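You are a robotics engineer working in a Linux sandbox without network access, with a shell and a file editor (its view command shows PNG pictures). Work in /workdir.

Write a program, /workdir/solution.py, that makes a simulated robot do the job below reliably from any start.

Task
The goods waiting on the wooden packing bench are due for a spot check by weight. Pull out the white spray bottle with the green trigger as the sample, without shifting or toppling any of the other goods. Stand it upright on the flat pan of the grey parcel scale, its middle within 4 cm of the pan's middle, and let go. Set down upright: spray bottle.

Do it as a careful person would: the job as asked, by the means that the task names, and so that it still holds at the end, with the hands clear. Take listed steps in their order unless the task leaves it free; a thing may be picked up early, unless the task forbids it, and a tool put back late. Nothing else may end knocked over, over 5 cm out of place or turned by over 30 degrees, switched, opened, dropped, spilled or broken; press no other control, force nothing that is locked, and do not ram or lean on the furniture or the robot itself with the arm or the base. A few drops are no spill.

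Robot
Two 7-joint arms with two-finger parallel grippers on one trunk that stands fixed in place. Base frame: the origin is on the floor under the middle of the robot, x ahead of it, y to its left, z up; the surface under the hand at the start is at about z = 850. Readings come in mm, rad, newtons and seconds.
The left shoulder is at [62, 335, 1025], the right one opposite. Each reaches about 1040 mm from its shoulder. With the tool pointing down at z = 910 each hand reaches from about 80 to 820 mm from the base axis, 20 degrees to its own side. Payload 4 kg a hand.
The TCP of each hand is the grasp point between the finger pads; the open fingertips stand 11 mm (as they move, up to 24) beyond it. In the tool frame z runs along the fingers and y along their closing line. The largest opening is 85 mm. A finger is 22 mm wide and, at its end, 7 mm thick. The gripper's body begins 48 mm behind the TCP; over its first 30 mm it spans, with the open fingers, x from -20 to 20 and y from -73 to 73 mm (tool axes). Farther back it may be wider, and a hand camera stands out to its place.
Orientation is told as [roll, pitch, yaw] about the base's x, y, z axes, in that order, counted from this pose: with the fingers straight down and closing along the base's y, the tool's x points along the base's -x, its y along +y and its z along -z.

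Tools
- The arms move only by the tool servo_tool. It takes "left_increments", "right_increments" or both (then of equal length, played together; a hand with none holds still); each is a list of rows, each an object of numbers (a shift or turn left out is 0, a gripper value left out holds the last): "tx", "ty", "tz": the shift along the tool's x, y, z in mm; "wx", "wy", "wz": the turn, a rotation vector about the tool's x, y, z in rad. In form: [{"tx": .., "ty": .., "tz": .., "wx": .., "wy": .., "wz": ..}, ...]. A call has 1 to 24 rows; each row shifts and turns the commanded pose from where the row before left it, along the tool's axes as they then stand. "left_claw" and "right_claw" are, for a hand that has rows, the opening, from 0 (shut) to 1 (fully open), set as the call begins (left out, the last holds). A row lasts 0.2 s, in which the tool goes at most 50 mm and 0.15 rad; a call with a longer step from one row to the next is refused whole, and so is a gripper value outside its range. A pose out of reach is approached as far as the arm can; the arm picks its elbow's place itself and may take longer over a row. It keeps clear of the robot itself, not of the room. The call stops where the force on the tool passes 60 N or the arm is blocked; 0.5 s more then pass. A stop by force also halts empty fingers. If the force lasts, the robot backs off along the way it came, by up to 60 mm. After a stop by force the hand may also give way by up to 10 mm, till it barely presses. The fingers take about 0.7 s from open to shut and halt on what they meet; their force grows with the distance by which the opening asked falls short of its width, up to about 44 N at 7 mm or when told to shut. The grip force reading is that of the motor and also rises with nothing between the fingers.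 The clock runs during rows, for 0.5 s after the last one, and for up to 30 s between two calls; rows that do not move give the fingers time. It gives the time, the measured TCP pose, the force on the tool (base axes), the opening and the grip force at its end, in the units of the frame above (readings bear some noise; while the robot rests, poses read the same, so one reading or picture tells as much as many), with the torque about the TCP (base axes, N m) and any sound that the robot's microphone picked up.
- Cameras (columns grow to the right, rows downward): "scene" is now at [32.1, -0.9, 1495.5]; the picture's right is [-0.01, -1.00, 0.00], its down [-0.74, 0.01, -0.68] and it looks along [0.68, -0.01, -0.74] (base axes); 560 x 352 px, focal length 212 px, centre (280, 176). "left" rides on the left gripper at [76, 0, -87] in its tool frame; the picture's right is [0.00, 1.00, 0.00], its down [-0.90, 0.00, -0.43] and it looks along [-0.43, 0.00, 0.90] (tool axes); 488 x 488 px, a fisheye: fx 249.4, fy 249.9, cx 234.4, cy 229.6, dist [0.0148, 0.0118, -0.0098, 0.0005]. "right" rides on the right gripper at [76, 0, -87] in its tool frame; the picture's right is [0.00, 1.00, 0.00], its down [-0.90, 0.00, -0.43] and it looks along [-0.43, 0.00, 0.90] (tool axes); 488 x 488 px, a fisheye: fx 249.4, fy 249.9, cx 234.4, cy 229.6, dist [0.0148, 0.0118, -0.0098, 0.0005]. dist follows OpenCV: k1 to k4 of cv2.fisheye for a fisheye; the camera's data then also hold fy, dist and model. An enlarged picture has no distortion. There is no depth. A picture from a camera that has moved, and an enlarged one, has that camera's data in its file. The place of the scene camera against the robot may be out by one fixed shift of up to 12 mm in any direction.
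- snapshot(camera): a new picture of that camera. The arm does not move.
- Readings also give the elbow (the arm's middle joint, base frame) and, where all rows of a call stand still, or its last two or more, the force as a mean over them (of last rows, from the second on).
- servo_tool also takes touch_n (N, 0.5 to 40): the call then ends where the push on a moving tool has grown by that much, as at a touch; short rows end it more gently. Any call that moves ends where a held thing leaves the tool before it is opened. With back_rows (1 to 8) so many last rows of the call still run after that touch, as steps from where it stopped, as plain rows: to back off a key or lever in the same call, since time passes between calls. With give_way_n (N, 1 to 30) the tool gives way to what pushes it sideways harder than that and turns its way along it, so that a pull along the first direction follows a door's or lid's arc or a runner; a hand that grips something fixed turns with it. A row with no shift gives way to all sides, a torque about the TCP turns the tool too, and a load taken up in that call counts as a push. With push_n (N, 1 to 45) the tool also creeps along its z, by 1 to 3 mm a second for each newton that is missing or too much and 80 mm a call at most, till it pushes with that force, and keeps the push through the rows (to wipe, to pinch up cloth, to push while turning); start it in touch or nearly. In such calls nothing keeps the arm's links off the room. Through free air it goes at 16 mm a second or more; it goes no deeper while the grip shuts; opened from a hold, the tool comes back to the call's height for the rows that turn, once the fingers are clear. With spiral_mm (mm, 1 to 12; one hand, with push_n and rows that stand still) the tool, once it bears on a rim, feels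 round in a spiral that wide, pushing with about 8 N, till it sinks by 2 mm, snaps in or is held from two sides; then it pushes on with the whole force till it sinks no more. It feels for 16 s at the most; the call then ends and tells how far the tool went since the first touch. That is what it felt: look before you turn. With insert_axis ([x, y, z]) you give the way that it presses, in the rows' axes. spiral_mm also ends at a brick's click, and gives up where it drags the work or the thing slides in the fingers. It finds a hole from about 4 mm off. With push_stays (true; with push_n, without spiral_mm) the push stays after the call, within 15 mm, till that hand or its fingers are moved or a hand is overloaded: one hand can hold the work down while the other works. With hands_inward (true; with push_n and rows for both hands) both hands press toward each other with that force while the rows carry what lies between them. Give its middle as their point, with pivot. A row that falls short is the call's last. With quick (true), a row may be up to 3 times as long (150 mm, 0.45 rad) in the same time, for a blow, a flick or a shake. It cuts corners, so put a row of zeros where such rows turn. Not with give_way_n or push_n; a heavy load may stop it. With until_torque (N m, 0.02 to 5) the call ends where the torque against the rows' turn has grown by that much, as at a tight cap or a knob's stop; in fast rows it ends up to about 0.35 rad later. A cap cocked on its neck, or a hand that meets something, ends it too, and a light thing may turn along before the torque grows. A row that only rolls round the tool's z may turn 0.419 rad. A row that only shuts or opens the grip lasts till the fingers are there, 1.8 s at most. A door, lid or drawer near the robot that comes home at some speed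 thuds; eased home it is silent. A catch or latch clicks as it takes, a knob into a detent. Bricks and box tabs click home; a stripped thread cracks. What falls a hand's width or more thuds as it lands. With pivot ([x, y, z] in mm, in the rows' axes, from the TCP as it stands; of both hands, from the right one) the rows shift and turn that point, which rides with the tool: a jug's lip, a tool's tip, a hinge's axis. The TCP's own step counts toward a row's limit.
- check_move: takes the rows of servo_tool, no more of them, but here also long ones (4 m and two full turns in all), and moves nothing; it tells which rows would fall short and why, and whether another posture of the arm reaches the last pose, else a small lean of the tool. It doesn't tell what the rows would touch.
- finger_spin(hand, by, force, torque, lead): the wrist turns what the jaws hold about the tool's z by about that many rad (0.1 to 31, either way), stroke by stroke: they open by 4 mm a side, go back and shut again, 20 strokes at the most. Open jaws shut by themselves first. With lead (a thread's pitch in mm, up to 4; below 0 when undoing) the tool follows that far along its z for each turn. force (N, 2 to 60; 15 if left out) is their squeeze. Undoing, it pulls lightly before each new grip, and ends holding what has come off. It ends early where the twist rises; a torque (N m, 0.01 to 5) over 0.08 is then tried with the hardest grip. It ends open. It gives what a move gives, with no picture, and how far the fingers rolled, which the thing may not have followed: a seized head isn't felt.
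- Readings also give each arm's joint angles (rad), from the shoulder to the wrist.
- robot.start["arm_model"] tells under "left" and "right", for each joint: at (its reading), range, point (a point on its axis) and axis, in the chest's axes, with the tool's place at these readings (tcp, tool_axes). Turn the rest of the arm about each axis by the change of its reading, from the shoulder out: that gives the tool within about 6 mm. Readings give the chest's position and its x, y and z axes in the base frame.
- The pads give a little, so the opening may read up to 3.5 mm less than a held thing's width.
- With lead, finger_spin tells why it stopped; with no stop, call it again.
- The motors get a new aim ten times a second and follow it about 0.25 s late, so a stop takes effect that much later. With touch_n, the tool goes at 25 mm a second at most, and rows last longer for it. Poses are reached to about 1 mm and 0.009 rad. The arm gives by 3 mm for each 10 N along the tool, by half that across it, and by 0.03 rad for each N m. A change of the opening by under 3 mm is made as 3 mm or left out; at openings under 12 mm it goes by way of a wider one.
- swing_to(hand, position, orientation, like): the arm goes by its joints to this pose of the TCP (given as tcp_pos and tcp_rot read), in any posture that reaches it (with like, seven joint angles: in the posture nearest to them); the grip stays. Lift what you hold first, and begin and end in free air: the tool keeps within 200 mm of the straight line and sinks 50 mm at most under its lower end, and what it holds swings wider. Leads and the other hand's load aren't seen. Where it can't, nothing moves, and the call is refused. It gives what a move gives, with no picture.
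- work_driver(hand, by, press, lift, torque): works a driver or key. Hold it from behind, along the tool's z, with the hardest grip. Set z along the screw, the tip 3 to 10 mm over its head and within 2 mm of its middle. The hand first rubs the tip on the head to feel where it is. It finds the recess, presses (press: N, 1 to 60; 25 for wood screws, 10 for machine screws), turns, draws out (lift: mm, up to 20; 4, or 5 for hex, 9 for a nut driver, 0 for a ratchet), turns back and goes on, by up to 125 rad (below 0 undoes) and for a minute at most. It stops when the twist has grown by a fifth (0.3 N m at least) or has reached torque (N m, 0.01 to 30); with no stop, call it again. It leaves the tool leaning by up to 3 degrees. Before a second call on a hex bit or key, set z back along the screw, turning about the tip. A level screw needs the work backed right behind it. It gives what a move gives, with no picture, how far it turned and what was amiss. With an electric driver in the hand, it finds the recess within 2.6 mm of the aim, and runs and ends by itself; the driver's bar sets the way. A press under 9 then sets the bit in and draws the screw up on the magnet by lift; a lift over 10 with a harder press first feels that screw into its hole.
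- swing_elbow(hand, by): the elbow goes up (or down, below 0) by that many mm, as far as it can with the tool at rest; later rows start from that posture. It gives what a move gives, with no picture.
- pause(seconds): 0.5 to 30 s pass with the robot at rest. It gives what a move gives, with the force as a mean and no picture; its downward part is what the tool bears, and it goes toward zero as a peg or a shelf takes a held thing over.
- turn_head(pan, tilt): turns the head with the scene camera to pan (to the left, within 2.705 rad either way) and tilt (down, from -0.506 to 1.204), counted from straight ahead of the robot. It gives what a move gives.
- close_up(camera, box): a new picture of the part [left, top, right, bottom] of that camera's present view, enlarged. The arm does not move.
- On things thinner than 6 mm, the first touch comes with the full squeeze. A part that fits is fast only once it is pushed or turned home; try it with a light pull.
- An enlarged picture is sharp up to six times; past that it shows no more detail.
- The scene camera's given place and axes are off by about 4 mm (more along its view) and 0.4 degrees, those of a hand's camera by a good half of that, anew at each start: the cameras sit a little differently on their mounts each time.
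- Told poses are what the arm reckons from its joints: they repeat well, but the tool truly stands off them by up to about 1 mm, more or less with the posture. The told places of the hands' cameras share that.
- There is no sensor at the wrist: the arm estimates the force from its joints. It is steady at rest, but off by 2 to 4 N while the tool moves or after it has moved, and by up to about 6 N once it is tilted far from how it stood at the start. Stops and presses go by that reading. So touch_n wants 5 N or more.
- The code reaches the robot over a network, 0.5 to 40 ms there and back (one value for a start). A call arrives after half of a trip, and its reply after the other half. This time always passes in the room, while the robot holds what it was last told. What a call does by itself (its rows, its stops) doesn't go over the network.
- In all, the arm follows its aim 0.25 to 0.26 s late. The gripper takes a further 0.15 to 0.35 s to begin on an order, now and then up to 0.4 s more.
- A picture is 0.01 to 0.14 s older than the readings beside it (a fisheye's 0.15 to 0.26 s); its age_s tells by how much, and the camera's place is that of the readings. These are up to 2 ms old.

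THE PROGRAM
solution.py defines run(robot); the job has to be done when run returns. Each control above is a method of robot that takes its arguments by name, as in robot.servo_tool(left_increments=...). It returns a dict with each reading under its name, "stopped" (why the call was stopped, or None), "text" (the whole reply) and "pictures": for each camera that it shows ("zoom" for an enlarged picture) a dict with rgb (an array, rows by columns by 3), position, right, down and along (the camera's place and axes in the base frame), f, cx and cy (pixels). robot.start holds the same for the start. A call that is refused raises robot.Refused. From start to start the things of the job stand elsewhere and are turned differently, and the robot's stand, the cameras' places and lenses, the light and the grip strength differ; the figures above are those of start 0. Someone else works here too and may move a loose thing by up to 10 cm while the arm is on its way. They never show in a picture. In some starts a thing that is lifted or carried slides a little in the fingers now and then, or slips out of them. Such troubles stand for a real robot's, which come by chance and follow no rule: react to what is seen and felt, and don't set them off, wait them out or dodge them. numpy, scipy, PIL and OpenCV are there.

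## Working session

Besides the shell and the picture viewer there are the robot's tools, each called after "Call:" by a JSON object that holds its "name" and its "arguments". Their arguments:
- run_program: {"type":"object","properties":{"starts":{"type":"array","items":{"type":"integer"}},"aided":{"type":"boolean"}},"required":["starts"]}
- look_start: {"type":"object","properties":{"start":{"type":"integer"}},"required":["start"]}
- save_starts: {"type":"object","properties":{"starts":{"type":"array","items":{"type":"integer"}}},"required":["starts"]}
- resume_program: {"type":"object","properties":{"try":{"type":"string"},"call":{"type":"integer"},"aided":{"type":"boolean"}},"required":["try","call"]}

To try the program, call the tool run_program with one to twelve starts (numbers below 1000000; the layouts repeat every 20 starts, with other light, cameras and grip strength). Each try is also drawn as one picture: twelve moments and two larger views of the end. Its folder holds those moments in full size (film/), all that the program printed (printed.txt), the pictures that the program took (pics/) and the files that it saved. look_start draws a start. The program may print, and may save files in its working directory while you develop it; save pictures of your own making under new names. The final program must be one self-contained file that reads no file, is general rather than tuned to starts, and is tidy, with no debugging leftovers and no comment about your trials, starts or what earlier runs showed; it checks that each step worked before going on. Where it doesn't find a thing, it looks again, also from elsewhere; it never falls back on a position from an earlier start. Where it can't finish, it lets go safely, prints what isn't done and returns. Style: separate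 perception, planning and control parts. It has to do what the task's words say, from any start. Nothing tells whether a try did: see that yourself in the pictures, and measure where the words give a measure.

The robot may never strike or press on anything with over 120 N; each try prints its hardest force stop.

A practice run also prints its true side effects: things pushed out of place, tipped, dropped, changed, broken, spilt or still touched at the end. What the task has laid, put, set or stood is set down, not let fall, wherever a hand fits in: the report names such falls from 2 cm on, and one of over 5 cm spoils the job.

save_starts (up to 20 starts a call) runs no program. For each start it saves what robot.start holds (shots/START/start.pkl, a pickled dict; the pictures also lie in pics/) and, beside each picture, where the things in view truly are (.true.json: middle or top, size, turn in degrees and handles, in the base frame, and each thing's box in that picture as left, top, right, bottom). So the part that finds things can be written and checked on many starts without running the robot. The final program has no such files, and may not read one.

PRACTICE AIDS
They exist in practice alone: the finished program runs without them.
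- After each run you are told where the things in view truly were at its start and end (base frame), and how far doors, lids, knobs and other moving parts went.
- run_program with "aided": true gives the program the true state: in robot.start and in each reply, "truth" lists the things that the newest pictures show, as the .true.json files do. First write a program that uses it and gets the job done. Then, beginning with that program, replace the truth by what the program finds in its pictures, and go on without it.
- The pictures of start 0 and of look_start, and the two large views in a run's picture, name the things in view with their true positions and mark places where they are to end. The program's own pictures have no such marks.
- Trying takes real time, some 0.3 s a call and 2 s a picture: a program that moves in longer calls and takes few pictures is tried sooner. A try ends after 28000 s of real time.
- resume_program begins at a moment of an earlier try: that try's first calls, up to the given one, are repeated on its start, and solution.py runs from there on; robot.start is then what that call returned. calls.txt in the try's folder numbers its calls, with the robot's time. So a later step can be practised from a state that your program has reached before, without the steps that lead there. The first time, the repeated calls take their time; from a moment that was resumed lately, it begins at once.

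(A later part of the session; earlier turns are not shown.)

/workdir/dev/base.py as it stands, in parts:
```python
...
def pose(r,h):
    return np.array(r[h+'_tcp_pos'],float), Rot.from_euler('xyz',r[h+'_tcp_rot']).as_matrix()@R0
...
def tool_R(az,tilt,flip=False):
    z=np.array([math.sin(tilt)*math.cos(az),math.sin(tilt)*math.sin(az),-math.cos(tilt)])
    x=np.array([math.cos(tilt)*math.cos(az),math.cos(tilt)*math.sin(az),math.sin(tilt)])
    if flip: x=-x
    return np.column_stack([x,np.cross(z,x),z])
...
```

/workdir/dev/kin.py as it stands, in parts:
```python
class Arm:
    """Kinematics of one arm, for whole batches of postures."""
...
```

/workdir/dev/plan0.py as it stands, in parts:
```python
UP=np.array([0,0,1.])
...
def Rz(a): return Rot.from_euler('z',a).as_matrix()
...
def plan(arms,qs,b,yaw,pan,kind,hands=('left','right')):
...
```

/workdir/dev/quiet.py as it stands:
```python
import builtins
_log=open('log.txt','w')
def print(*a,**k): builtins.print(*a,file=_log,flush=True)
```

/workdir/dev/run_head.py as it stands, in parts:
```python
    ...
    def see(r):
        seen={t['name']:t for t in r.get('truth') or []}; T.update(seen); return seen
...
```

View /workdir/view/a.png

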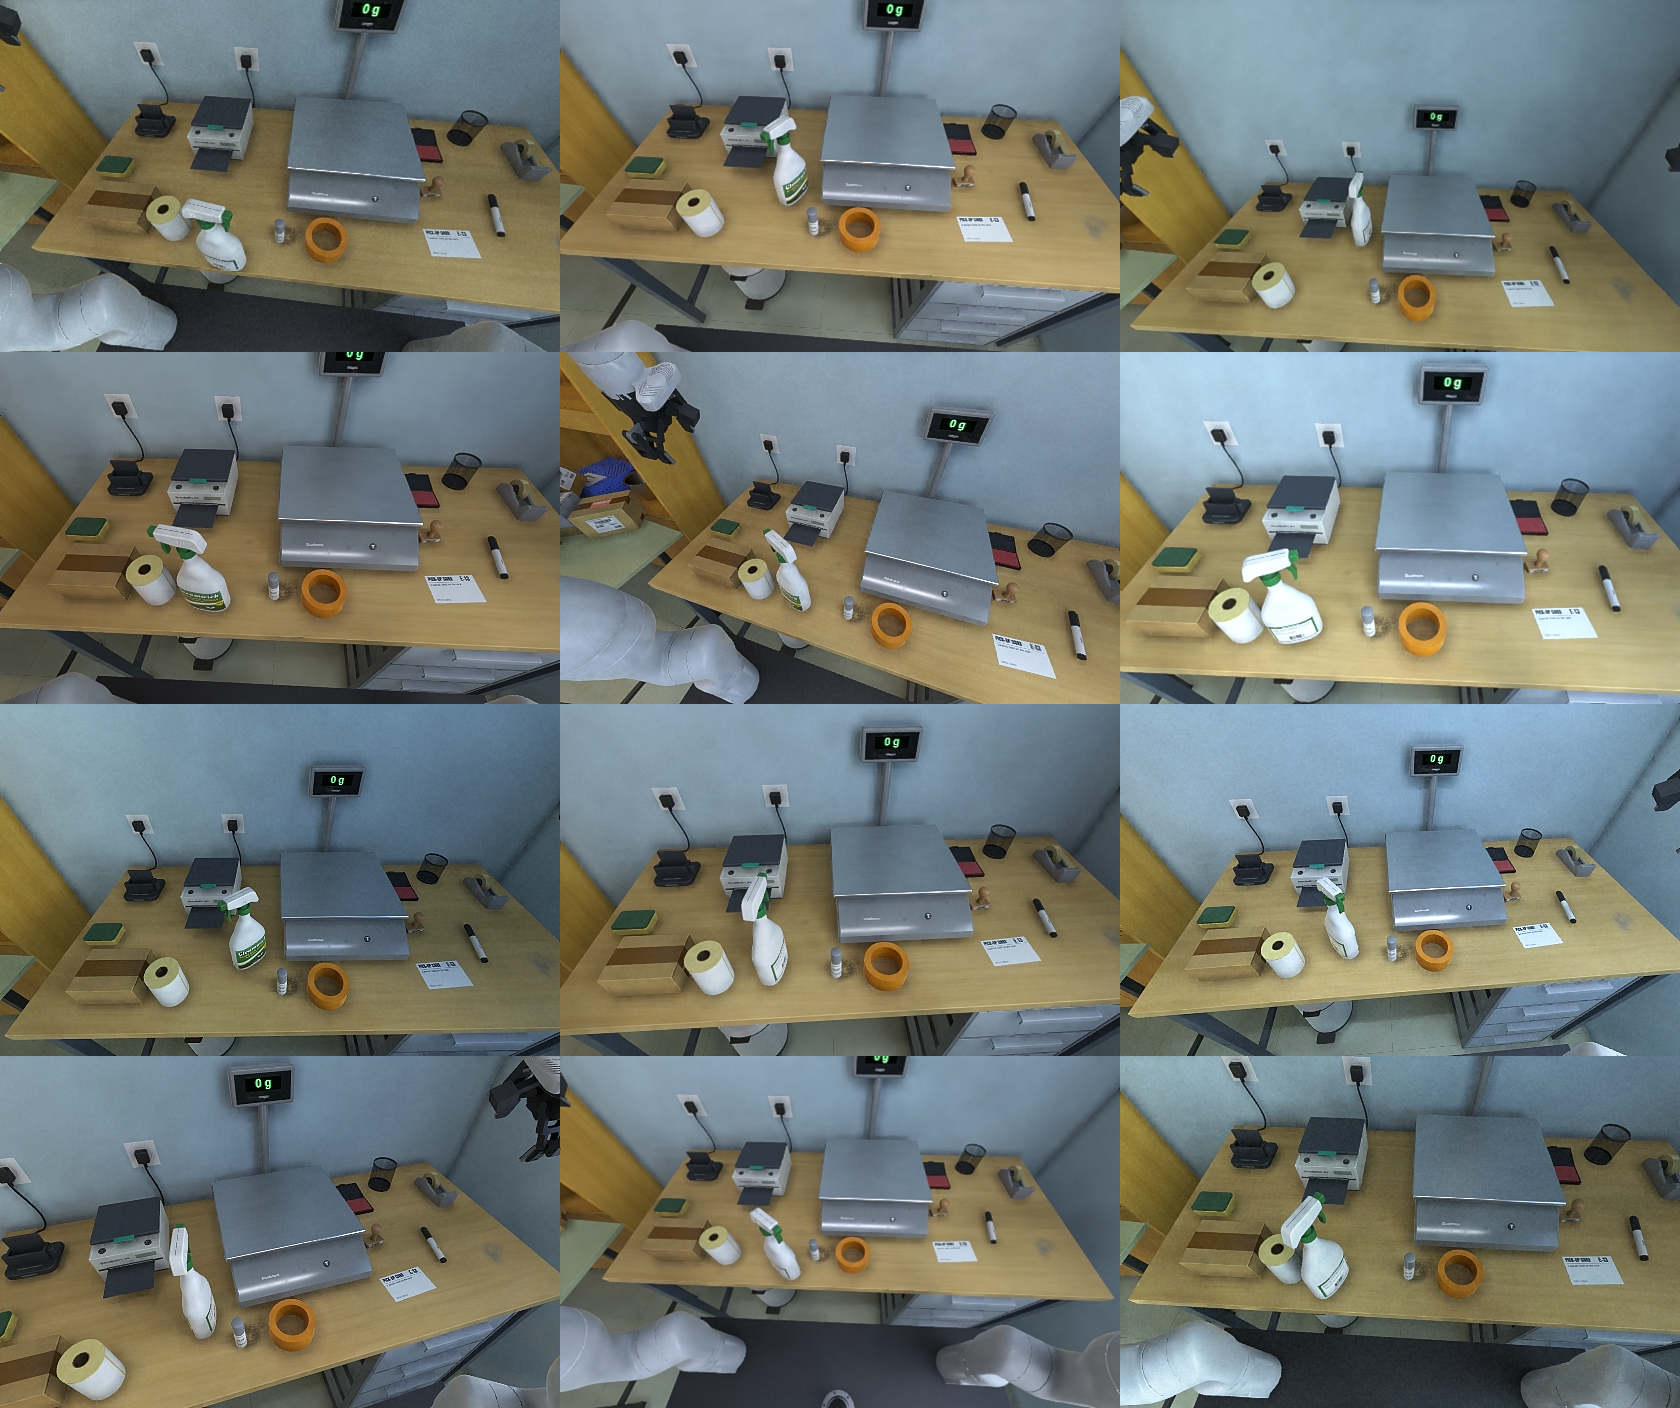

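View /workdir/view/b.png

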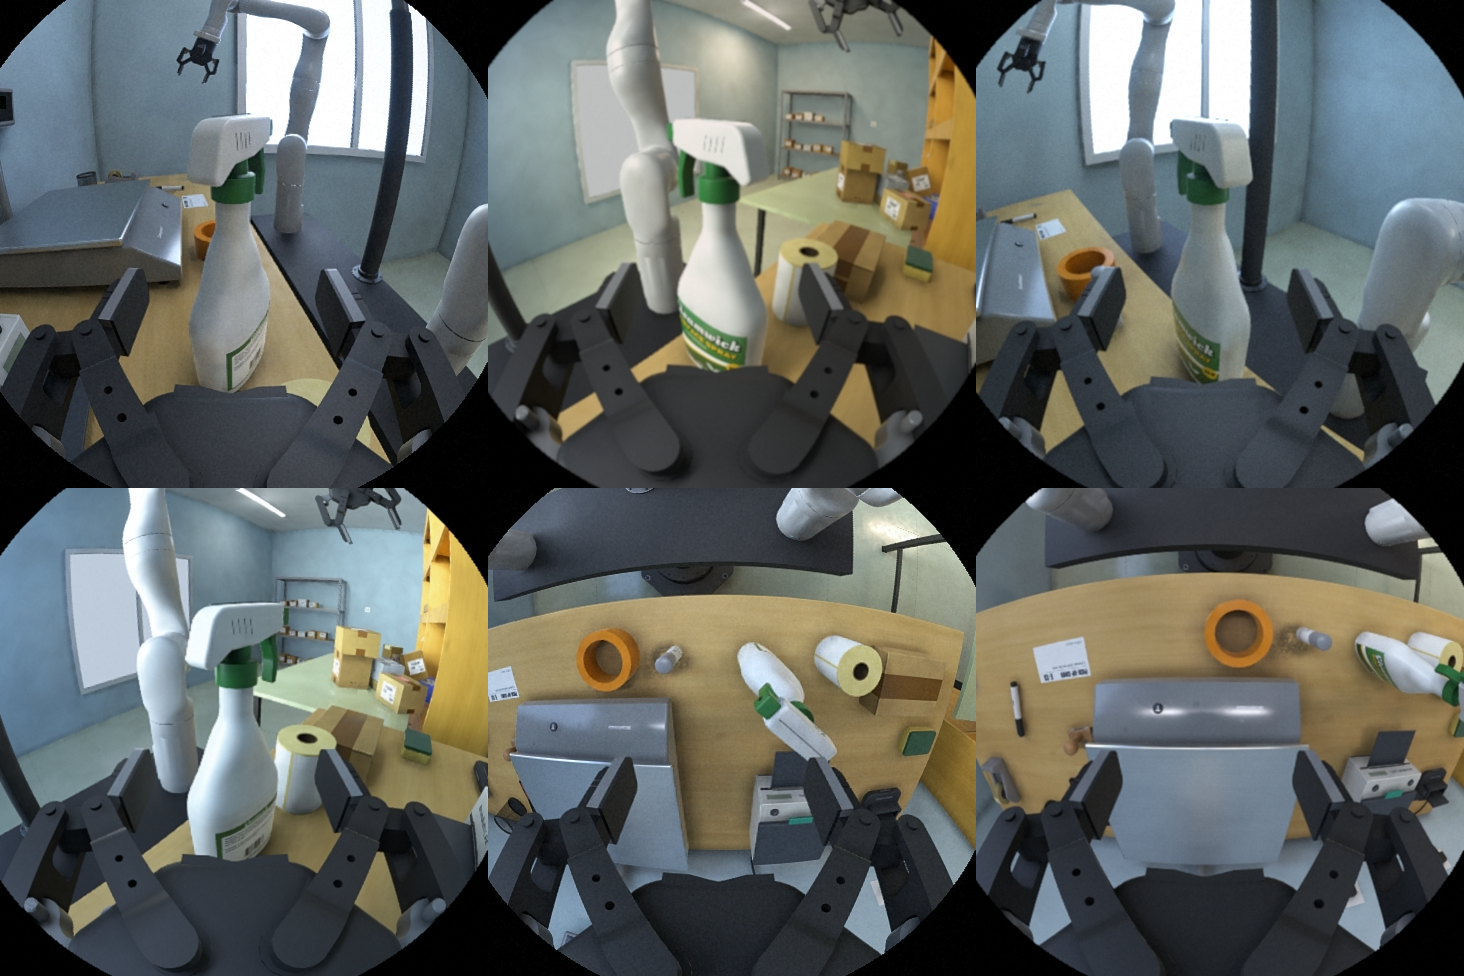

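```bash
cd /workdir; cat > dev/t3.py <<'E'
import json,glob
for f in ('base','kin','plan0'): exec(open(f'dev/{f}.py').read())
np.set_printoptions(precision=0,suppress=True,linewidth=200)
PARK=np.array([-0.55,-0.15,0,1.35,0,1.5,2.0])
def grasps(kind):
    out=[]
    for phi in range(-90,91,15):
        R=tool_R(math.radians(phi),math.radians(88))
        out.append((('N',phi),np.array([0,0,192.])+8*R[:,2],R))
    return out
for s in range(20):
    st=pickle.load(open(f'shots/{s}/start.pkl','rb'))
    T={}
    for f in glob.glob(f'shots/{s}/pics/*.true.json'):
        j=json.load(open(f)); j=j['things'] if isinstance(j,dict) else j
        T.update({t['name']:t for t in j})
    b=T['spray bottle']; yaw=math.radians(b['yaw']+180); c=np.array(b['centre'])-[0,0,135]-3.5*Rz(yaw)[:,0]
    pan=np.array(T['parcel scale pan']['top'])
    arms={h:Arm(st,h) for h in ('left','right')}
    r=plan(arms,{h:PARK for h in arms},c,yaw,pan,'N')
    near=sorted((np.hypot(*(np.array(t.get('centre',t.get('top')))[:2]-c[:2])),n) for n,t in T.items() if 'spray' not in n and ('centre' in t or 'top' in t))[:2]
    print(s,c[:2],round(math.degrees(yaw)%360),'L',sorted(g['name'][1] for g in r if g['hand']=='left'),'R',sorted(g['name'][1] for g in r if g['hand']=='right'),[(round(d),n) for d,n in near])
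print(json.dumps(T)[:3000])
print(arms['left'].low,arms['left'].high, arms['left'].points)
E
python dev/t3.py
```

```text
0 [302. 167.] 272 L [-60, -45, -30, -15, 0] R [] [(133, 'glue stick'), (167, 'label roll')]
1 [564.  96.] 355 L [-90, -75, -60, 15, 30] R [-30, -15, 0, 15, 30, 60, 75, 90] [(98, 'print key'), (198, 'printer power key')]
2 [222. 171.] 260 L [-60, -45, -30, -15] R [] [(148, 'glue stick'), (173, 'label roll')]
3 [514. 166.] 151 L [-90] R [-90, -75, -60, -45, -30] [(146, 'glue stick'), (192, 'print key')]
4 [264. 101.] 324 L [-90, -75] R [] [(114, 'glue stick'), (181, 'label roll')]
5 [570. 171.] 354 L [-90, -75, -60, -45, 30, 45, 60, 75] R [-15, 0, 15, 30, 45, 60, 75, 90] [(116, 'print key'), (220, 'printer power key')]
6 [312. 155.] 217 L [0, 15, 30, 45] R [-90, -75] [(128, 'label roll'), (167, 'glue stick')]
7 [320. 198.] 82 L [] R [15, 30, 45, 60] [(134, 'label roll'), (159, 'glue stick')]
8 [293. 256.] 65 L [] R [30, 45, 60, 75] [(124, 'label roll'), (166, 'glue stick')]
9 [335. 255.] 287 L [-45, -30, -15, 0] R [] [(125, 'label roll'), (165, 'glue stick')]
10 [441.  82.] 129 L [] R [-45, -30, -15, 0] [(137, 'glue stick'), (203, 'print key')]
11 [415. 145.] 349 L [-90, -75, -60] R [90] [(138, 'label roll'), (157, 'glue stick')]
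12 [311. 233.] 176 L [60, 75, 90] R [-90, -75, -60, -45, -30] [(146, 'glue stick'), (150, 'label roll')]
13 [439. 130.] 219 L [15, 30, 45, 60, 75] R [-90] [(148, 'glue stick'), (158, 'label roll')]
14 [422.  66.] 352 L [-90, -75] R [90] [(112, 'glue stick'), (213, 'packing tape roll')]
15 [415. 238.] 85 L [-30, -15] R [-15, 0, 15, 30, 45] [(145, 'label roll'), (150, 'glue stick')]
16 [365. 247.] 229 L [15, 30, 45, 60] R [-90] [(136, 'label roll'), (159, 'glue stick')]
17 [300. 180.] 231 L [-15, 0, 15, 30] R [-90, -75] [(98, 'glue stick'), (204, 'label roll')]
18 [232. 113.] 58 L [] R [45, 60, 75, 90] [(136, 'glue stick'), (177, 'label roll')]
19 [265. 178.] 333 L [-90, -75] R [] [(105, 'label roll'), (189, 'glue stick')]
{"spray bottle": {"name": "spray bottle", "centre": [268.0, 176.0, 985.0], "size": [111.0, 58.0, 270.0], "yaw": 153.0, "tilt": 0, "foot_top_z": [850.0, 1120.0], "box": [242, 59, 340, 169]}, "parcel scale pan": {"name": "parcel scale pan", "top": [625.0, -200.0, 955.0], "size": [356.0, 330.0], "yaw": -90.0}, "spray bottle trigger": {"name": "spray bottle trigger", "centre": [301.0, 159.0, 1075.0], "handles": [[307.0, 156.0, 1070.0]], "moves": "turns", "axis": [0.45, 0.89, 0.0], "pivot": [297.0, 161.0, 1098.0], "now": -0.0, "shut_open": [0.0, 20.0]}, "parcel scale tare button": {"name": "parcel scale tare button", "centre": [406.0, -260.0, 914.0], "handles": [[406.0, -260.0, 916.0]], "moves": "slides", "axis": [0.51, 0.0, -0.86], "now": -0.0, "shut_open": [0.0, 2.0], "box": [44, 195, 52, 205]}, "packing tape roll": {"name": "packing tape roll", "centre": [290.0, -130.0, 874.0], "size": [106.0, 103.0, 48.0], "yaw": -90.0, "tilt": 0, "foot_top_z": [850.0, 898.0], "box": [66, 97, 134, 165]}, "glue stick": {"name": "glue stick", "centre": [290.0, -10.0, 898.0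], "size": [25.0, 24.0, 97.0], "yaw": -90.0, "tilt": 0, "foot_top_z": [850.0, 947.0], "box": [137, 118, 169, 137]}, "print key": {"name": "print key", "centre": [572.0, 175.0, 951.0], "handles": [[572.0, 175.0, 952.0]], "moves": "slides", "axis": [0.0, 0.0, -1.0], "now": -0.0, "shut_open": [0.0, 2.0], "box": [258, 281, 267, 290]}, "label roll": {"name": "label roll", "centre": [290.0, 280.0, 902.0], "size": [80.0, 80.0, 104.0], "yaw": -90.0, "tilt": 0, "foot_top_z": [850.0, 954.0], "box": [298, 99, 366, 157]}, "printer power key": {"name": "printer power key", "centre": [572.0, 285.0, 951.0], "handles": [[572.0, 285.0, 952.0]], "moves": "slides", "axis": [0.0, 0.0, -1.0], "now": -0.0, "shut_open": [0.0, 2.0]}, "parcel scale": {"name": "parcel scale", "centre": [605.0, -200.0, 1060.0], "size": [380.0, 470.0, 420.0], "yaw": -90.0, "tilt": 0, "foot_top_z": [850.0, 1270.0], "box": [8, 167, 197, 478]}, "printer lid": {"name": "printer lid", "centre": [671.0, 230.0, 958.0], "handles": [[584.0, 230.0, 961.0]], "moves": "turns", "axis": [0.0, 1.0, 0.0], "pivot": [750.0, 230.0, 952.0], "now": -0.0, "shut_open": [0.0, 100.0], "box": [244, 290, 325, 349]}, "label printer": {"name": "label printer", "centre": [606.0, 230.0, 900.0], "size": [170.0, 288.0, 100.0], "yaw": -90.0, "tilt": 0, "foot_top_z": [850.0, 950.0], "box": [243, 219, 328, 343]}}
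[-3. -2. -3.  0. -3. -2. -3.] [3. 2. 3. 3. 3. 2. 3.] [[  60.  330.  896.]
 [  63.  335. 1025.]
 [  94.  323. 1232.]
 [ 119.  301. 1440.]
 [ 275.  179. 1505.]
 [ 356.  120. 1538.]
 [ 356.  119. 1370.]]
```

```bash
cd /workdir; cat > dev/carry2.py <<'E'
    def claw(v,n=6):
        b.r=robot.servo_tool(**{h+'_increments':[{}]*n,h+'_claw':v/85}); return b.r[h+'_opening'],b.r[h+'_finger_force'],b.r[h+'_ft_force']
    def go(tag,*a,**k):
        global print
        old=print; print=lambda *a,**k:None
        b.go(h,*a,**k); print=old
        s=see(robot.snapshot(camera=h)); tr=s.get('spray bottle trigger',{}).get('now'); s=s.get('spray bottle') or see(robot.snapshot(camera='scene')).get('spray bottle')
        p,R=pose(b.r,h)
        print('@',tag,b.r['t'],'z',round(p[2]),'op',b.r[h+'_opening'],b.r[h+'_finger_force'],'F',b.r[h+'_ft_force'],(b.r['stopped'] or '')[28:55],tr,*([s['yaw'],s['tilt'],s['foot_top_z'][0],np.round(R.T@(np.array(s['centre'])-p))] if s else []))
    claw(46)
    go('at',g['p'],g['R'],15)
    claw(CLAW); go('closed',g['p'],g['R'])
    lift=pan[2]-c[2]+30
    for z in (15,55,95,lift):
        go('lift',g['p']+UP*z,g['R'],15)
        if b.r[h+'_opening']<10: return
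    for t in (.25,.5,.75,1):
        Z=Rz(g['turn']*t); p=c+(pan+UP*30-c-UP*lift)*t+UP*lift+Z@(g['p']-c); R=Z@g['R']
        go('carry',p,R,25)
        if b.r[h+'_opening']<10: return
    go('down',p-UP*45,R,5,touch_n=6)
    p,R=pose(b.r,h); claw(36); go('loose',p,R)
    p[2]=pan[2]+188; go('lower',p,R,3)
    claw(46)
    go('open',p,R); go('end',p-R[:,2]*110,R,20)
def grasps(kind):
    out=[]
    for phi in ((-90,-80,-70,70,80,90) if kind=='S' else (-30,-15,0,15,30) if kind=='B' else (-90,-80,-70,-60,60,70,80,90,-30,-15,0,15,30)):
        R=tool_R(math.radians(phi),math.radians(89.5))
        out.append((('N',phi),np.array([0,0,192.])+8*R[:,2],R))
    return out
E
sed -i 's/S=24/S=48/' dev/plan0.py
cat dev/quiet.py dev/base.py dev/kin.py dev/plan0.py dev/run_head.py dev/carry2.py > solution.py; echo "KIND='S'; CLAW=0" >> solution.py
```

```text
(no output)
```

Call:
{"name": "run_program", "arguments": {"starts": [14,16,27,12], "aided": true}}

```text
start 14: the program ran to its end; ended at 49 s after 43 calls; force stops 0; side effects: none; picture: runs/011_start14/film.png
truly, at the start (base frame, mm): spray bottle middle [425.0, 66.0, 985.0], turned 172.0 degrees; parcel scale pan top [675.0, -200.0, 955.0], turned -90.0 degrees; spray bottle trigger middle [462.0, 61.0, 1075.0], turned to -0.0 degrees (shut 0.0, open 20.0); parcel scale tare button middle [456.0, -260.0, 914.0], slid to -0.0 (shut 0.0, open 2.0); glue stick middle [340.0, -10.0, 898.0], turned -90.0 degrees; label roll middle [340.0, 280.0, 902.0], turned -90.0 degrees; packing tape roll middle [340.0, -130.0, 874.0], turned -90.0 degrees; print key middle [622.0, 175.0, 951.0], slid to -0.0 (shut 0.0, open 2.0); pick-up card middle [380.0, -470.0, 850.0], turned -86.0 degrees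; rubber stamp middle [540.0, -450.0, 889.0], turned -82.0 degrees; printer power key middle [622.0, 285.0, 951.0], slid to -0.0 (shut 0.0, open 2.0); parcel scale middle [655.0, -200.0, 1060.0], turned -90.0 degrees
truly, at the end (base frame, mm): spray bottle middle [678.0, -200.0, 1090.0], turned 179.0 degrees; parcel scale pan top [675.0, -200.0, 955.0], turned -90.0 degrees; spray bottle trigger middle [714.0, -201.0, 1180.0], turned to -0.0 degrees (shut 0.0, open 20.0); parcel scale middle [655.0, -200.0, 1060.0], turned -90.0 degrees; print key middle [622.0, 175.0, 951.0], slid to -0.0 (shut 0.0, open 2.0); parcel scale tare button middle [456.0, -260.0, 914.0], slid to -0.0 (shut 0.0, open 2.0); printer lid middle [721.0, 230.0, 958.0], turned to -0.0 degrees (shut 0.0, open 100.0); label printer middle [656.0, 230.0, 900.0], turned -90.0 degrees; label printer cord middle [863.0, 181.0, 897.0]; glue stick middle [340.0, -10.0, 898.0], turned -90.0 degrees; pick-up card middle [380.0, -470.0, 850.0], turned -86.0 degrees; packing tape roll middle [340.0, -130.0, 874.0], turned -90.0 degrees; printer power key middle [622.0, 285.0, 951.0], slid to -0.0 (shut 0.0, open 2.0); rubber stamp middle [540.0, -450.0, 889.0], turned -82.0 degrees; marker pen middle [480.0, -620.0, 859.0], turned -10.0 degrees
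truly, parts that move: spray bottle trigger turns from 0 (shut) to 20 (open) degrees: -0 at the start, -0 to -0 on the way, -0 at the end; parcel scale tare button slides from 0 (shut) to 2 (open) mm: -0 at the start, -0 to -0 on the way, -0 at the end; print key slides from 0 (shut) to 2 (open) mm: -0 at the start, -0 to -0 on the way, -0 at the end; printer power key slides from 0 (shut) to 2 (open) mm: -0 at the start, -0 to -0 on the way, -0 at the end; printer lid turns from 0 (shut) to 100 (open) degrees: -0 at the start, -0 to -0 on the way, -0 at the end; ink pad lid turns from 0 (shut) to 170 (open) degrees: 170 at the start, 170 to 170 on the way, 170 at the end

start 16: the program ran to its end; ended at 46 s after 42 calls; force stops 0; side effects: none; picture: runs/011_start16/film.png
truly, at the start (base frame, mm): spray bottle middle [363.0, 244.0, 985.0], turned 49.0 degrees; parcel scale pan top [675.0, -100.0, 955.0], turned -90.0 degrees; spray bottle trigger middle [340.0, 216.0, 1075.0], turned to -0.0 degrees (shut 0.0, open 20.0); parcel scale tare button middle [456.0, -160.0, 914.0], slid to -0.0 (shut 0.0, open 2.0); glue stick middle [340.0, 90.0, 898.0], turned -90.0 degrees; packing tape roll middle [340.0, -30.0, 874.0], turned -90.0 degrees; label roll middle [340.0, 380.0, 902.0], turned -90.0 degrees; print key middle [622.0, 275.0, 951.0], slid to -0.0 (shut 0.0, open 2.0); parcel scale middle [655.0, -100.0, 1060.0], turned -90.0 degrees; printer power key middle [622.0, 385.0, 951.0], slid to -0.0 (shut 0.0, open 2.0)
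truly, at the end (base frame, mm): spray bottle middle [674.0, -102.0, 1090.0], turned -21.0 degrees; parcel scale pan top [675.0, -100.0, 955.0], turned -90.0 degrees; spray bottle trigger middle [640.0, -89.0, 1180.0], turned to -0.0 degrees (shut 0.0, open 20.0); parcel scale middle [655.0, -100.0, 1060.0], turned -90.0 degrees; parcel scale tare button middle [456.0, -160.0, 914.0], slid to -0.0 (shut 0.0, open 2.0); rubber stamp middle [540.0, -350.0, 889.0], turned -82.0 degrees; ink pad middle [704.0, -370.0, 857.0], turned -90.0 degrees; ink pad lid middle [777.0, -370.0, 865.0], turned to 170.0 degrees (shut 0.0, open 170.0); unlabelled parcel middle [370.0, 532.0, 885.0], turned -90.0 degrees; label roll middle [340.0, 380.0, 902.0], turned -90.0 degrees; pick-up card middle [380.0, -370.0, 850.0], turned -86.0 degrees; packing tape roll middle [340.0, -30.0, 874.0], turned -90.0 degrees; pen pot middle [800.0, -520.0, 899.0], turned -90.0 degrees
truly, parts that move: spray bottle trigger turns from 0 (shut) to 20 (open) degrees: -0 at the start, -0 to -0 on the way, -0 at the end; parcel scale tare button slides from 0 (shut) to 2 (open) mm: -0 at the start, -0 to -0 on the way, -0 at the end; print key slides from 0 (shut) to 2 (open) mm: -0 at the start, -0 to -0 on the way, -0 at the end; printer power key slides from 0 (shut) to 2 (open) mm: -0 at the start, -0 to -0 on the way, -0 at the end; printer lid turns from 0 (shut) to 100 (open) degrees: -0 at the start, -0 to -0 on the way, -0 at the end; ink pad lid turns from 0 (shut) to 170 (open) degrees: 170 at the start, 170 to 170 on the way, 170 at the end

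start 27: the program ran to its end; ended at 45 s after 41 calls; force stops 0; side effects: none; picture: runs/011_start27/film.png
truly, at the start (base frame, mm): spray bottle middle [320.0, 201.0, 985.0], turned -98.0 degrees; parcel scale pan top [675.0, -150.0, 955.0], turned -90.0 degrees; spray bottle trigger middle [325.0, 238.0, 1075.0], turned to -0.0 degrees (shut 0.0, open 20.0); parcel scale tare button middle [456.0, -210.0, 914.0], slid to -0.0 (shut 0.0, open 2.0); packing tape roll middle [340.0, -80.0, 874.0], turned -90.0 degrees; glue stick middle [340.0, 40.0, 898.0], turned -90.0 degrees; label roll middle [340.0, 330.0, 902.0], turned -90.0 degrees; print key middle [622.0, 225.0, 951.0], slid to -0.0 (shut 0.0, open 2.0); printer power key middle [622.0, 335.0, 951.0], slid to -0.0 (shut 0.0, open 2.0); parcel scale middle [655.0, -150.0, 1060.0], turned -90.0 degrees; unlabelled parcel middle [370.0, 482.0, 885.0], turned -90.0 degrees
truly, at the end (base frame, mm): spray bottle middle [679.0, -150.0, 1090.0], turned -180.0 degrees; parcel scale pan top [675.0, -150.0, 955.0], turned -90.0 degrees; spray bottle trigger middle [716.0, -149.0, 1180.0], turned to -0.0 degrees (shut 0.0, open 20.0); parcel scale middle [655.0, -150.0, 1060.0], turned -90.0 degrees; parcel scale tare button middle [456.0, -210.0, 914.0], slid to -0.0 (shut 0.0, open 2.0); rubber stamp middle [540.0, -400.0, 889.0], turned -82.0 degrees; ink pad middle [704.0, -420.0, 857.0], turned -90.0 degrees; ink pad lid middle [777.0, -420.0, 865.0], turned to 170.0 degrees (shut 0.0, open 170.0); unlabelled parcel middle [370.0, 482.0, 885.0], turned -90.0 degrees; label roll middle [340.0, 330.0, 902.0], turned -90.0 degrees; pick-up card middle [380.0, -420.0,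 850.0], turned -86.0 degrees; packing tape roll middle [340.0, -80.0, 874.0], turned -90.0 degrees; sponge middle [520.0, 600.0, 866.0]; pen pot middle [800.0, -570.0, 899.0], turned -90.0 degrees; printer power key middle [622.0, 335.0, 951.0], slid to -0.0 (shut 0.0, open 2.0)
truly, parts that move: spray bottle trigger turns from 0 (shut) to 20 (open) degrees: -0 at the start, -0 to -0 on the way, -0 at the end; parcel scale tare button slides from 0 (shut) to 2 (open) mm: -0 at the start, -0 to -0 on the way, -0 at the end; print key slides from 0 (shut) to 2 (open) mm: -0 at the start, -0 to -0 on the way, -0 at the end; printer power key slides from 0 (shut) to 2 (open) mm: -0 at the start, -0 to -0 on the way, -0 at the end; printer lid turns from 0 (shut) to 100 (open) degrees: -0 at the start, -0 to -0 on the way, -0 at the end; ink pad lid turns from 0 (shut) to 170 (open) degrees: 170 at the start, 170 to 170 on the way, 170 at the end

start 12: the program ran to its end; ended at 45 s after 41 calls; force stops 0; side effects: none; picture: runs/011_start12/film.png
truly, at the start (base frame, mm): spray bottle middle [308.0, 233.0, 985.0], turned -4.0 degrees; parcel scale pan top [675.0, -100.0, 955.0], turned -90.0 degrees; spray bottle trigger middle [271.0, 235.0, 1075.0], turned to -0.0 degrees (shut 0.0, open 20.0); glue stick middle [340.0, 90.0, 898.0], turned -90.0 degrees; parcel scale tare button middle [456.0, -160.0, 914.0], slid to -0.0 (shut 0.0, open 2.0); label roll middle [340.0, 380.0, 902.0], turned -90.0 degrees; packing tape roll middle [340.0, -30.0, 874.0], turned -90.0 degrees; print key middle [622.0, 275.0, 951.0], slid to -0.0 (shut 0.0, open 2.0); printer power key middle [622.0, 385.0, 951.0], slid to -0.0 (shut 0.0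, open 2.0); parcel scale middle [655.0, -100.0, 1060.0], turned -90.0 degrees; pick-up card middle [380.0, -370.0, 850.0], turned -86.0 degrees; rubber stamp middle [540.0, -350.0, 889.0], turned -82.0 degrees
truly, at the end (base frame, mm): spray bottle middle [669.0, -98.0, 1090.0], turned 19.0 degrees; spray bottle trigger middle [634.0, -110.0, 1180.0], turned to -0.0 degrees (shut 0.0, open 20.0); parcel scale middle [655.0, -100.0, 1060.0], turned -90.0 degrees; parcel scale tare button middle [456.0, -160.0, 914.0], slid to -0.0 (shut 0.0, open 2.0); printer lid middle [721.0, 330.0, 958.0], turned to -0.0 degrees (shut 0.0, open 100.0); label printer middle [656.0, 330.0, 900.0], turned -90.0 degrees; glue stick middle [340.0, 90.0, 898.0], turned -90.0 degrees; label printer cord middle [863.0, 281.0, 897.0]; packing tape roll middle [340.0, -30.0, 874.0], turned -90.0 degrees; marker pen middle [480.0, -520.0, 859.0], turned -10.0 degrees; pick-up card middle [380.0, -370.0, 850.0], turned -86.0 degrees
truly, parts that move: spray bottle trigger turns from 0 (shut) to 20 (open) degrees: -0 at the start, -0 to -0 on the way, -0 at the end; parcel scale tare button slides from 0 (shut) to 2 (open) mm: -0 at the start, -0 to -0 on the way, -0 at the end; print key slides from 0 (shut) to 2 (open) mm: -0 at the start, -0 to -0 on the way, -0 at the end; printer power key slides from 0 (shut) to 2 (open) mm: -0 at the start, -0 to -0 on the way, -0 at the end; printer lid turns from 0 (shut) to 100 (open) degrees: -0 at the start, -0 to -0 on the way, -0 at the end; ink pad lid turns from 0 (shut) to 170 (open) degrees: 170 at the start, 170 to 170 on the way, 170 at the end
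```

```bash
cd /workdir; for d in runs/011_*; do echo $d; grep -E '^@|PLAN' $d/log.txt | cut -c1-150; done
```

```text
runs/011_start12
PLAN {'score': np.float64(1.3163803051442815), 'hand': 'left', 'name': ('N', 80), 'q': array([-1.35,  1.22, -1.17,  1.78, -0.3 ,  1.53,  2.01]), 'pre'
@ at 18.7 z 1043 op 46.5 0.2 F [-0.7, -0.6, -2.1]  -0.0 -4.0 0 850.0 [-58.   3.  -9.]
@ closed 21.6 z 1043 op 29.7 32.3 F [-3.4, 0.8, 1.5]  -0.0 -4.0 0 850.0 [-58.   3.  -7.]
@ lift 22.4 z 1056 op 29.7 31.4 F [-2.0, -0.2, -9.4]  -0.0 -3.0 0 863.0 [-57.   3.  -8.]
@ lift 23.5 z 1096 op 29.0 31.2 F [0.0, -0.2, -10.5]  -0.0 -4.0 1 899.0 [-63.   3.  -8.]
@ lift 24.7 z 1138 op 29.0 32.1 F [-1.1, 0.0, -9.6]  -0.0 -4.0 0 940.0 [-63.   2.  -8.]
@ lift 25.9 z 1177 op 29.0 31.1 F [-2.4, -0.3, -12.0]  -0.0 -4.0 0 979.0 [-63.   3.  -8.]
@ carry 27.4 z 1177 op 29.0 31.9 F [0.0, 0.3, -9.6]  -0.0 1.0 0 979.0 [-63.   3.  -8.]
@ carry 29.1 z 1176 op 29.0 31.6 F [-2.9, -0.5, -11.3]  -0.0 6.0 1 978.0 [-62.   3.  -8.]
@ carry 30.8 z 1178 op 29.0 31.8 F [-1.2, -0.5, -9.5]  -0.0 10.0 0 980.0 [-63.   3.  -8.]
@ carry 33.1 z 1177 op 29.0 32.2 F [-1.5, -0.6, -10.2]  -0.0 15.0 1 979.0 [-62.   3.  -8.]
@ down 35.3 z 1152 op 29.0 31.6 F [-1.7, -2.1, -5.6] : the force on the tool cha -0.0 15.0 1 955.0 [-62.   3.  -8.]
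@ loose 39.0 z 1152 op 36.4 0.2 F [-1.2, -2.0, -2.2]  -0.0 19.0 0 955.0 [-62.   6. -11.]
@ lower 40.3 z 1144 op 36.8 0.1 F [-1.4, -0.6, -2.0]  -0.0 19.0 0 955.0 [-54.   6. -11.]
@ open 43.2 z 1143 op 45.5 0.0 F [-0.2, -0.2, -3.3]  -0.0 19.0 0 955.0 [-53.   6. -10.]
@ end 44.9 z 1144 op 45.5 0.0 F [-0.4, 0.2, -0.7]  -0.0 19.0 0 955.0 [-53.   5. 100.]
runs/011_start14
PLAN {'score': np.float64(1.4075101719610505), 'hand': 'left', 'name': ('N', -90), 'q': array([-0.88,  1.02, -0.89,  1.85, -0.79,  1.23,  2.34]), 'pre
@ at 24.6 z 1042 op 46.3 0.2 F [-3.2, -1.9, 1.0]  -0.0 172.0 0 850.0 [-57.  -3.  -8.]
@ closed 27.7 z 1042 op 29.9 32.0 F [-1.3, -1.9, 2.1]  -0.0 172.0 0 850.0 [-57.  -2.  -7.]
@ lift 28.6 z 1057 op 29.9 31.5 F [-3.6, -2.1, -8.1]  -0.0 172.0 0 865.0 [-57.  -3.  -7.]
@ lift 29.8 z 1097 op 29.9 31.7 F [-4.3, -2.1, -6.9]  -0.0 172.0 1 905.0 [-57.  -3.  -7.]
@ lift 30.9 z 1137 op 29.9 32.1 F [-3.8, -2.4, -7.5]  -0.0 172.0 1 945.0 [-56.  -3.  -7.]
@ lift 32.0 z 1177 op 29.9 31.3 F [-3.9, -1.8, -7.5]  -0.0 172.0 0 985.0 [-57.  -2.  -7.]
@ carry 33.4 z 1177 op 29.9 31.7 F [-5.3, -2.2, -6.8]  -0.0 174.0 0 985.0 [-57.  -3.  -7.]
@ carry 34.9 z 1176 op 29.9 31.7 F [-4.6, -3.1, -7.1]  -0.0 175.0 0 985.0 [-56.  -3.  -7.]
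@ carry 36.9 z 1179 op 29.9 31.5 F [-3.8, -2.3, -6.3]  -0.0 177.0 1 986.0 [-57.  -3.  -7.]
@ carry 38.3 z 1176 op 29.9 31.4 F [-3.7, -0.7, -7.2]  -0.0 179.0 1 983.0 [-57.  -3.  -7.]
@ down 40.5 z 1147 op 29.9 32.3 F [-3.3, -1.7, -1.7] : the force on the tool cha -0.0 179.0 0 955.0 [-57.  -3.  -6.]
@ loose 44.1 z 1146 op 36.4 0.0 F [-4.3, -2.2, 2.4]  -0.0 179.0 0 955.0 [-56.  -3.  -6.]
@ lower 45.1 z 1143 op 36.4 0.0 F [-4.2, -1.8, 2.8]  -0.0 179.0 0 955.0 [-53.  -3.  -7.]
@ open 47.7 z 1143 op 46.3 0.0 F [-4.3, -2.2, 2.3]  -0.0 179.0 0 955.0 [-53.  -3.  -6.]
@ end 49.4 z 1145 op 46.3 0.1 F [-4.4, -3.7, 1.8]  -0.0 179.0 0 955.0 [-53.  -4. 103.]
runs/011_start16
PLAN {'score': np.float64(1.0889405800408447), 'hand': 'right', 'name': ('N', -90), 'q': array([ 0.22,  1.39, -1.01,  0.7 , -0.53,  1.61,  1.78]), 'pr
@ at 21.1 z 1043 op 46.1 0.0 F [0.1, -1.7, -1.2]  -0.0 49.0 0 850.0 [-58.  -3.  -8.]
@ closed 24.1 z 1042 op 29.9 23.2 F [0.0, -4.8, 0.6]  -0.0 49.0 0 850.0 [-57.  -2.  -7.]
@ lift 25.6 z 1058 op 29.9 23.2 F [0.2, -3.7, -8.3]  -0.0 49.0 0 866.0 [-57.  -2.  -7.]
@ lift 27.4 z 1096 op 29.9 23.2 F [1.2, -3.9, -7.7]  -0.0 49.0 0 904.0 [-57.  -2.  -7.]
@ lift 28.6 z 1136 op 29.9 22.7 F [1.8, -2.5, -7.2]  -0.0 49.0 0 944.0 [-57.  -3.  -7.]
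@ lift 29.7 z 1176 op 29.9 23.3 F [1.5, -2.7, -8.4]  -0.0 49.0 0 985.0 [-56.  -2.  -7.]
@ carry 31.4 z 1178 op 29.9 23.0 F [1.2, -3.0, -7.5]  -0.0 32.0 1 985.0 [-57.  -2.  -8.]
@ carry 32.9 z 1176 op 29.9 22.8 F [0.6, -2.5, -7.8]  -0.0 15.0 0 984.0 [-57.  -3.  -7.]
@ carry 34.4 z 1177 op 29.9 22.5 F [2.2, -2.2, -7.2]  -0.0 -2.0 1 985.0 [-57.  -3.  -7.]
@ carry 35.9 z 1177 op 29.2 22.3 F [2.0, -2.3, -7.9]  -0.0 -19.0 0 980.0 [-62.  -3.  -9.]
@ down 37.9 z 1152 op 29.6 22.0 F [1.5, -2.3, -5.0] ): the force on the tool ch -0.0 -19.0 0 955.0 [-62.  -3. -10.]
@ loose 40.7 z 1152 op 35.5 0.1 F [1.5, -2.2, -2.6]  -0.0 -21.0 0 955.0 [-62.  -0.  -9.]
@ lower 41.9 z 1144 op 36.0 0.0 F [1.4, -2.5, 0.2]  -0.0 -21.0 0 955.0 [-54.  -1.  -9.]
@ open 44.7 z 1142 op 46.1 0.0 F [2.1, -2.6, -1.1]  -0.0 -21.0 0 955.0 [-52.  -1. -10.]
@ end 46.4 z 1144 op 46.1 0.1 F [3.5, -2.2, -1.0]  -0.0 -21.0 0 955.0 [-53.  -1. 102.]
runs/011_start27
PLAN {'score': np.float64(0.43996172123748023), 'hand': 'right', 'name': ('N', 70), 'q': array([ 0.31,  1.42, -0.93,  0.54, -0.57,  1.9 ,  1.76]), 'pr
@ at 19.8 z 1042 op 46.3 0.1 F [0.2, -1.8, -1.3]  -0.0 -98.0 0 850.0 [-57.   4.  -6.]
@ closed 22.6 z 1042 op 30.0 35.3 F [0.9, -0.2, 1.9]  -0.0 -98.0 0 850.0 [-57.   3.  -6.]
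@ lift 23.4 z 1053 op 30.0 35.5 F [1.5, -0.5, -10.7]  -0.0 -98.0 1 860.0 [-57.   3.  -6.]
@ lift 24.5 z 1099 op 30.0 35.6 F [-0.6, 0.6, -8.6]  -0.0 -98.0 1 906.0 [-58.   3.  -6.]
@ lift 25.6 z 1137 op 30.0 35.9 F [0.8, -0.5, -8.9]  -0.0 -98.0 1 944.0 [-58.   2.  -6.]
@ lift 26.8 z 1176 op 30.0 35.7 F [0.3, -0.5, -8.6]  -0.0 -98.0 1 984.0 [-57.   3.  -6.]
@ carry 28.4 z 1179 op 30.0 36.3 F [0.3, -0.5, -8.8]  -0.0 -119.0 0 986.0 [-58.   3.  -6.]
@ carry 30.0 z 1178 op 29.3 35.6 F [1.3, -1.3, -8.4]  -0.0 -136.0 0 981.0 [-62.   3.  -6.]
@ carry 32.5 z 1176 op 29.3 35.8 F [0.7, -3.4, -8.0]  -0.0 -158.0 1 979.0 [-61.   3.  -6.]
@ carry 34.2 z 1178 op 29.3 35.6 F [0.7, -1.4, -7.5]  -0.0 -179.0 0 981.0 [-62.   3.  -6.]
@ down 36.3 z 1152 op 29.3 35.6 F [2.7, -0.7, -3.1] ): the force on the tool ch -0.0 -179.0 0 955.0 [-62.   4.  -6.]
@ loose 39.7 z 1152 op 36.5 0.0 F [1.7, -1.9, -0.5]  -0.0 -180.0 0 955.0 [-62.   4.  -7.]
@ lower 40.8 z 1142 op 36.5 0.0 F [1.3, -1.7, 1.9]  -0.0 -180.0 0 955.0 [-52.   3.  -6.]
@ open 43.7 z 1143 op 46.3 0.1 F [1.7, -2.4, -0.4]  -0.0 -180.0 0 955.0 [-53.   4.  -7.]
@ end 45.4 z 1144 op 46.3 0.0 F [2.8, -1.0, 0.3]  -0.0 -180.0 0 955.0 [-53.   4. 104.]
```

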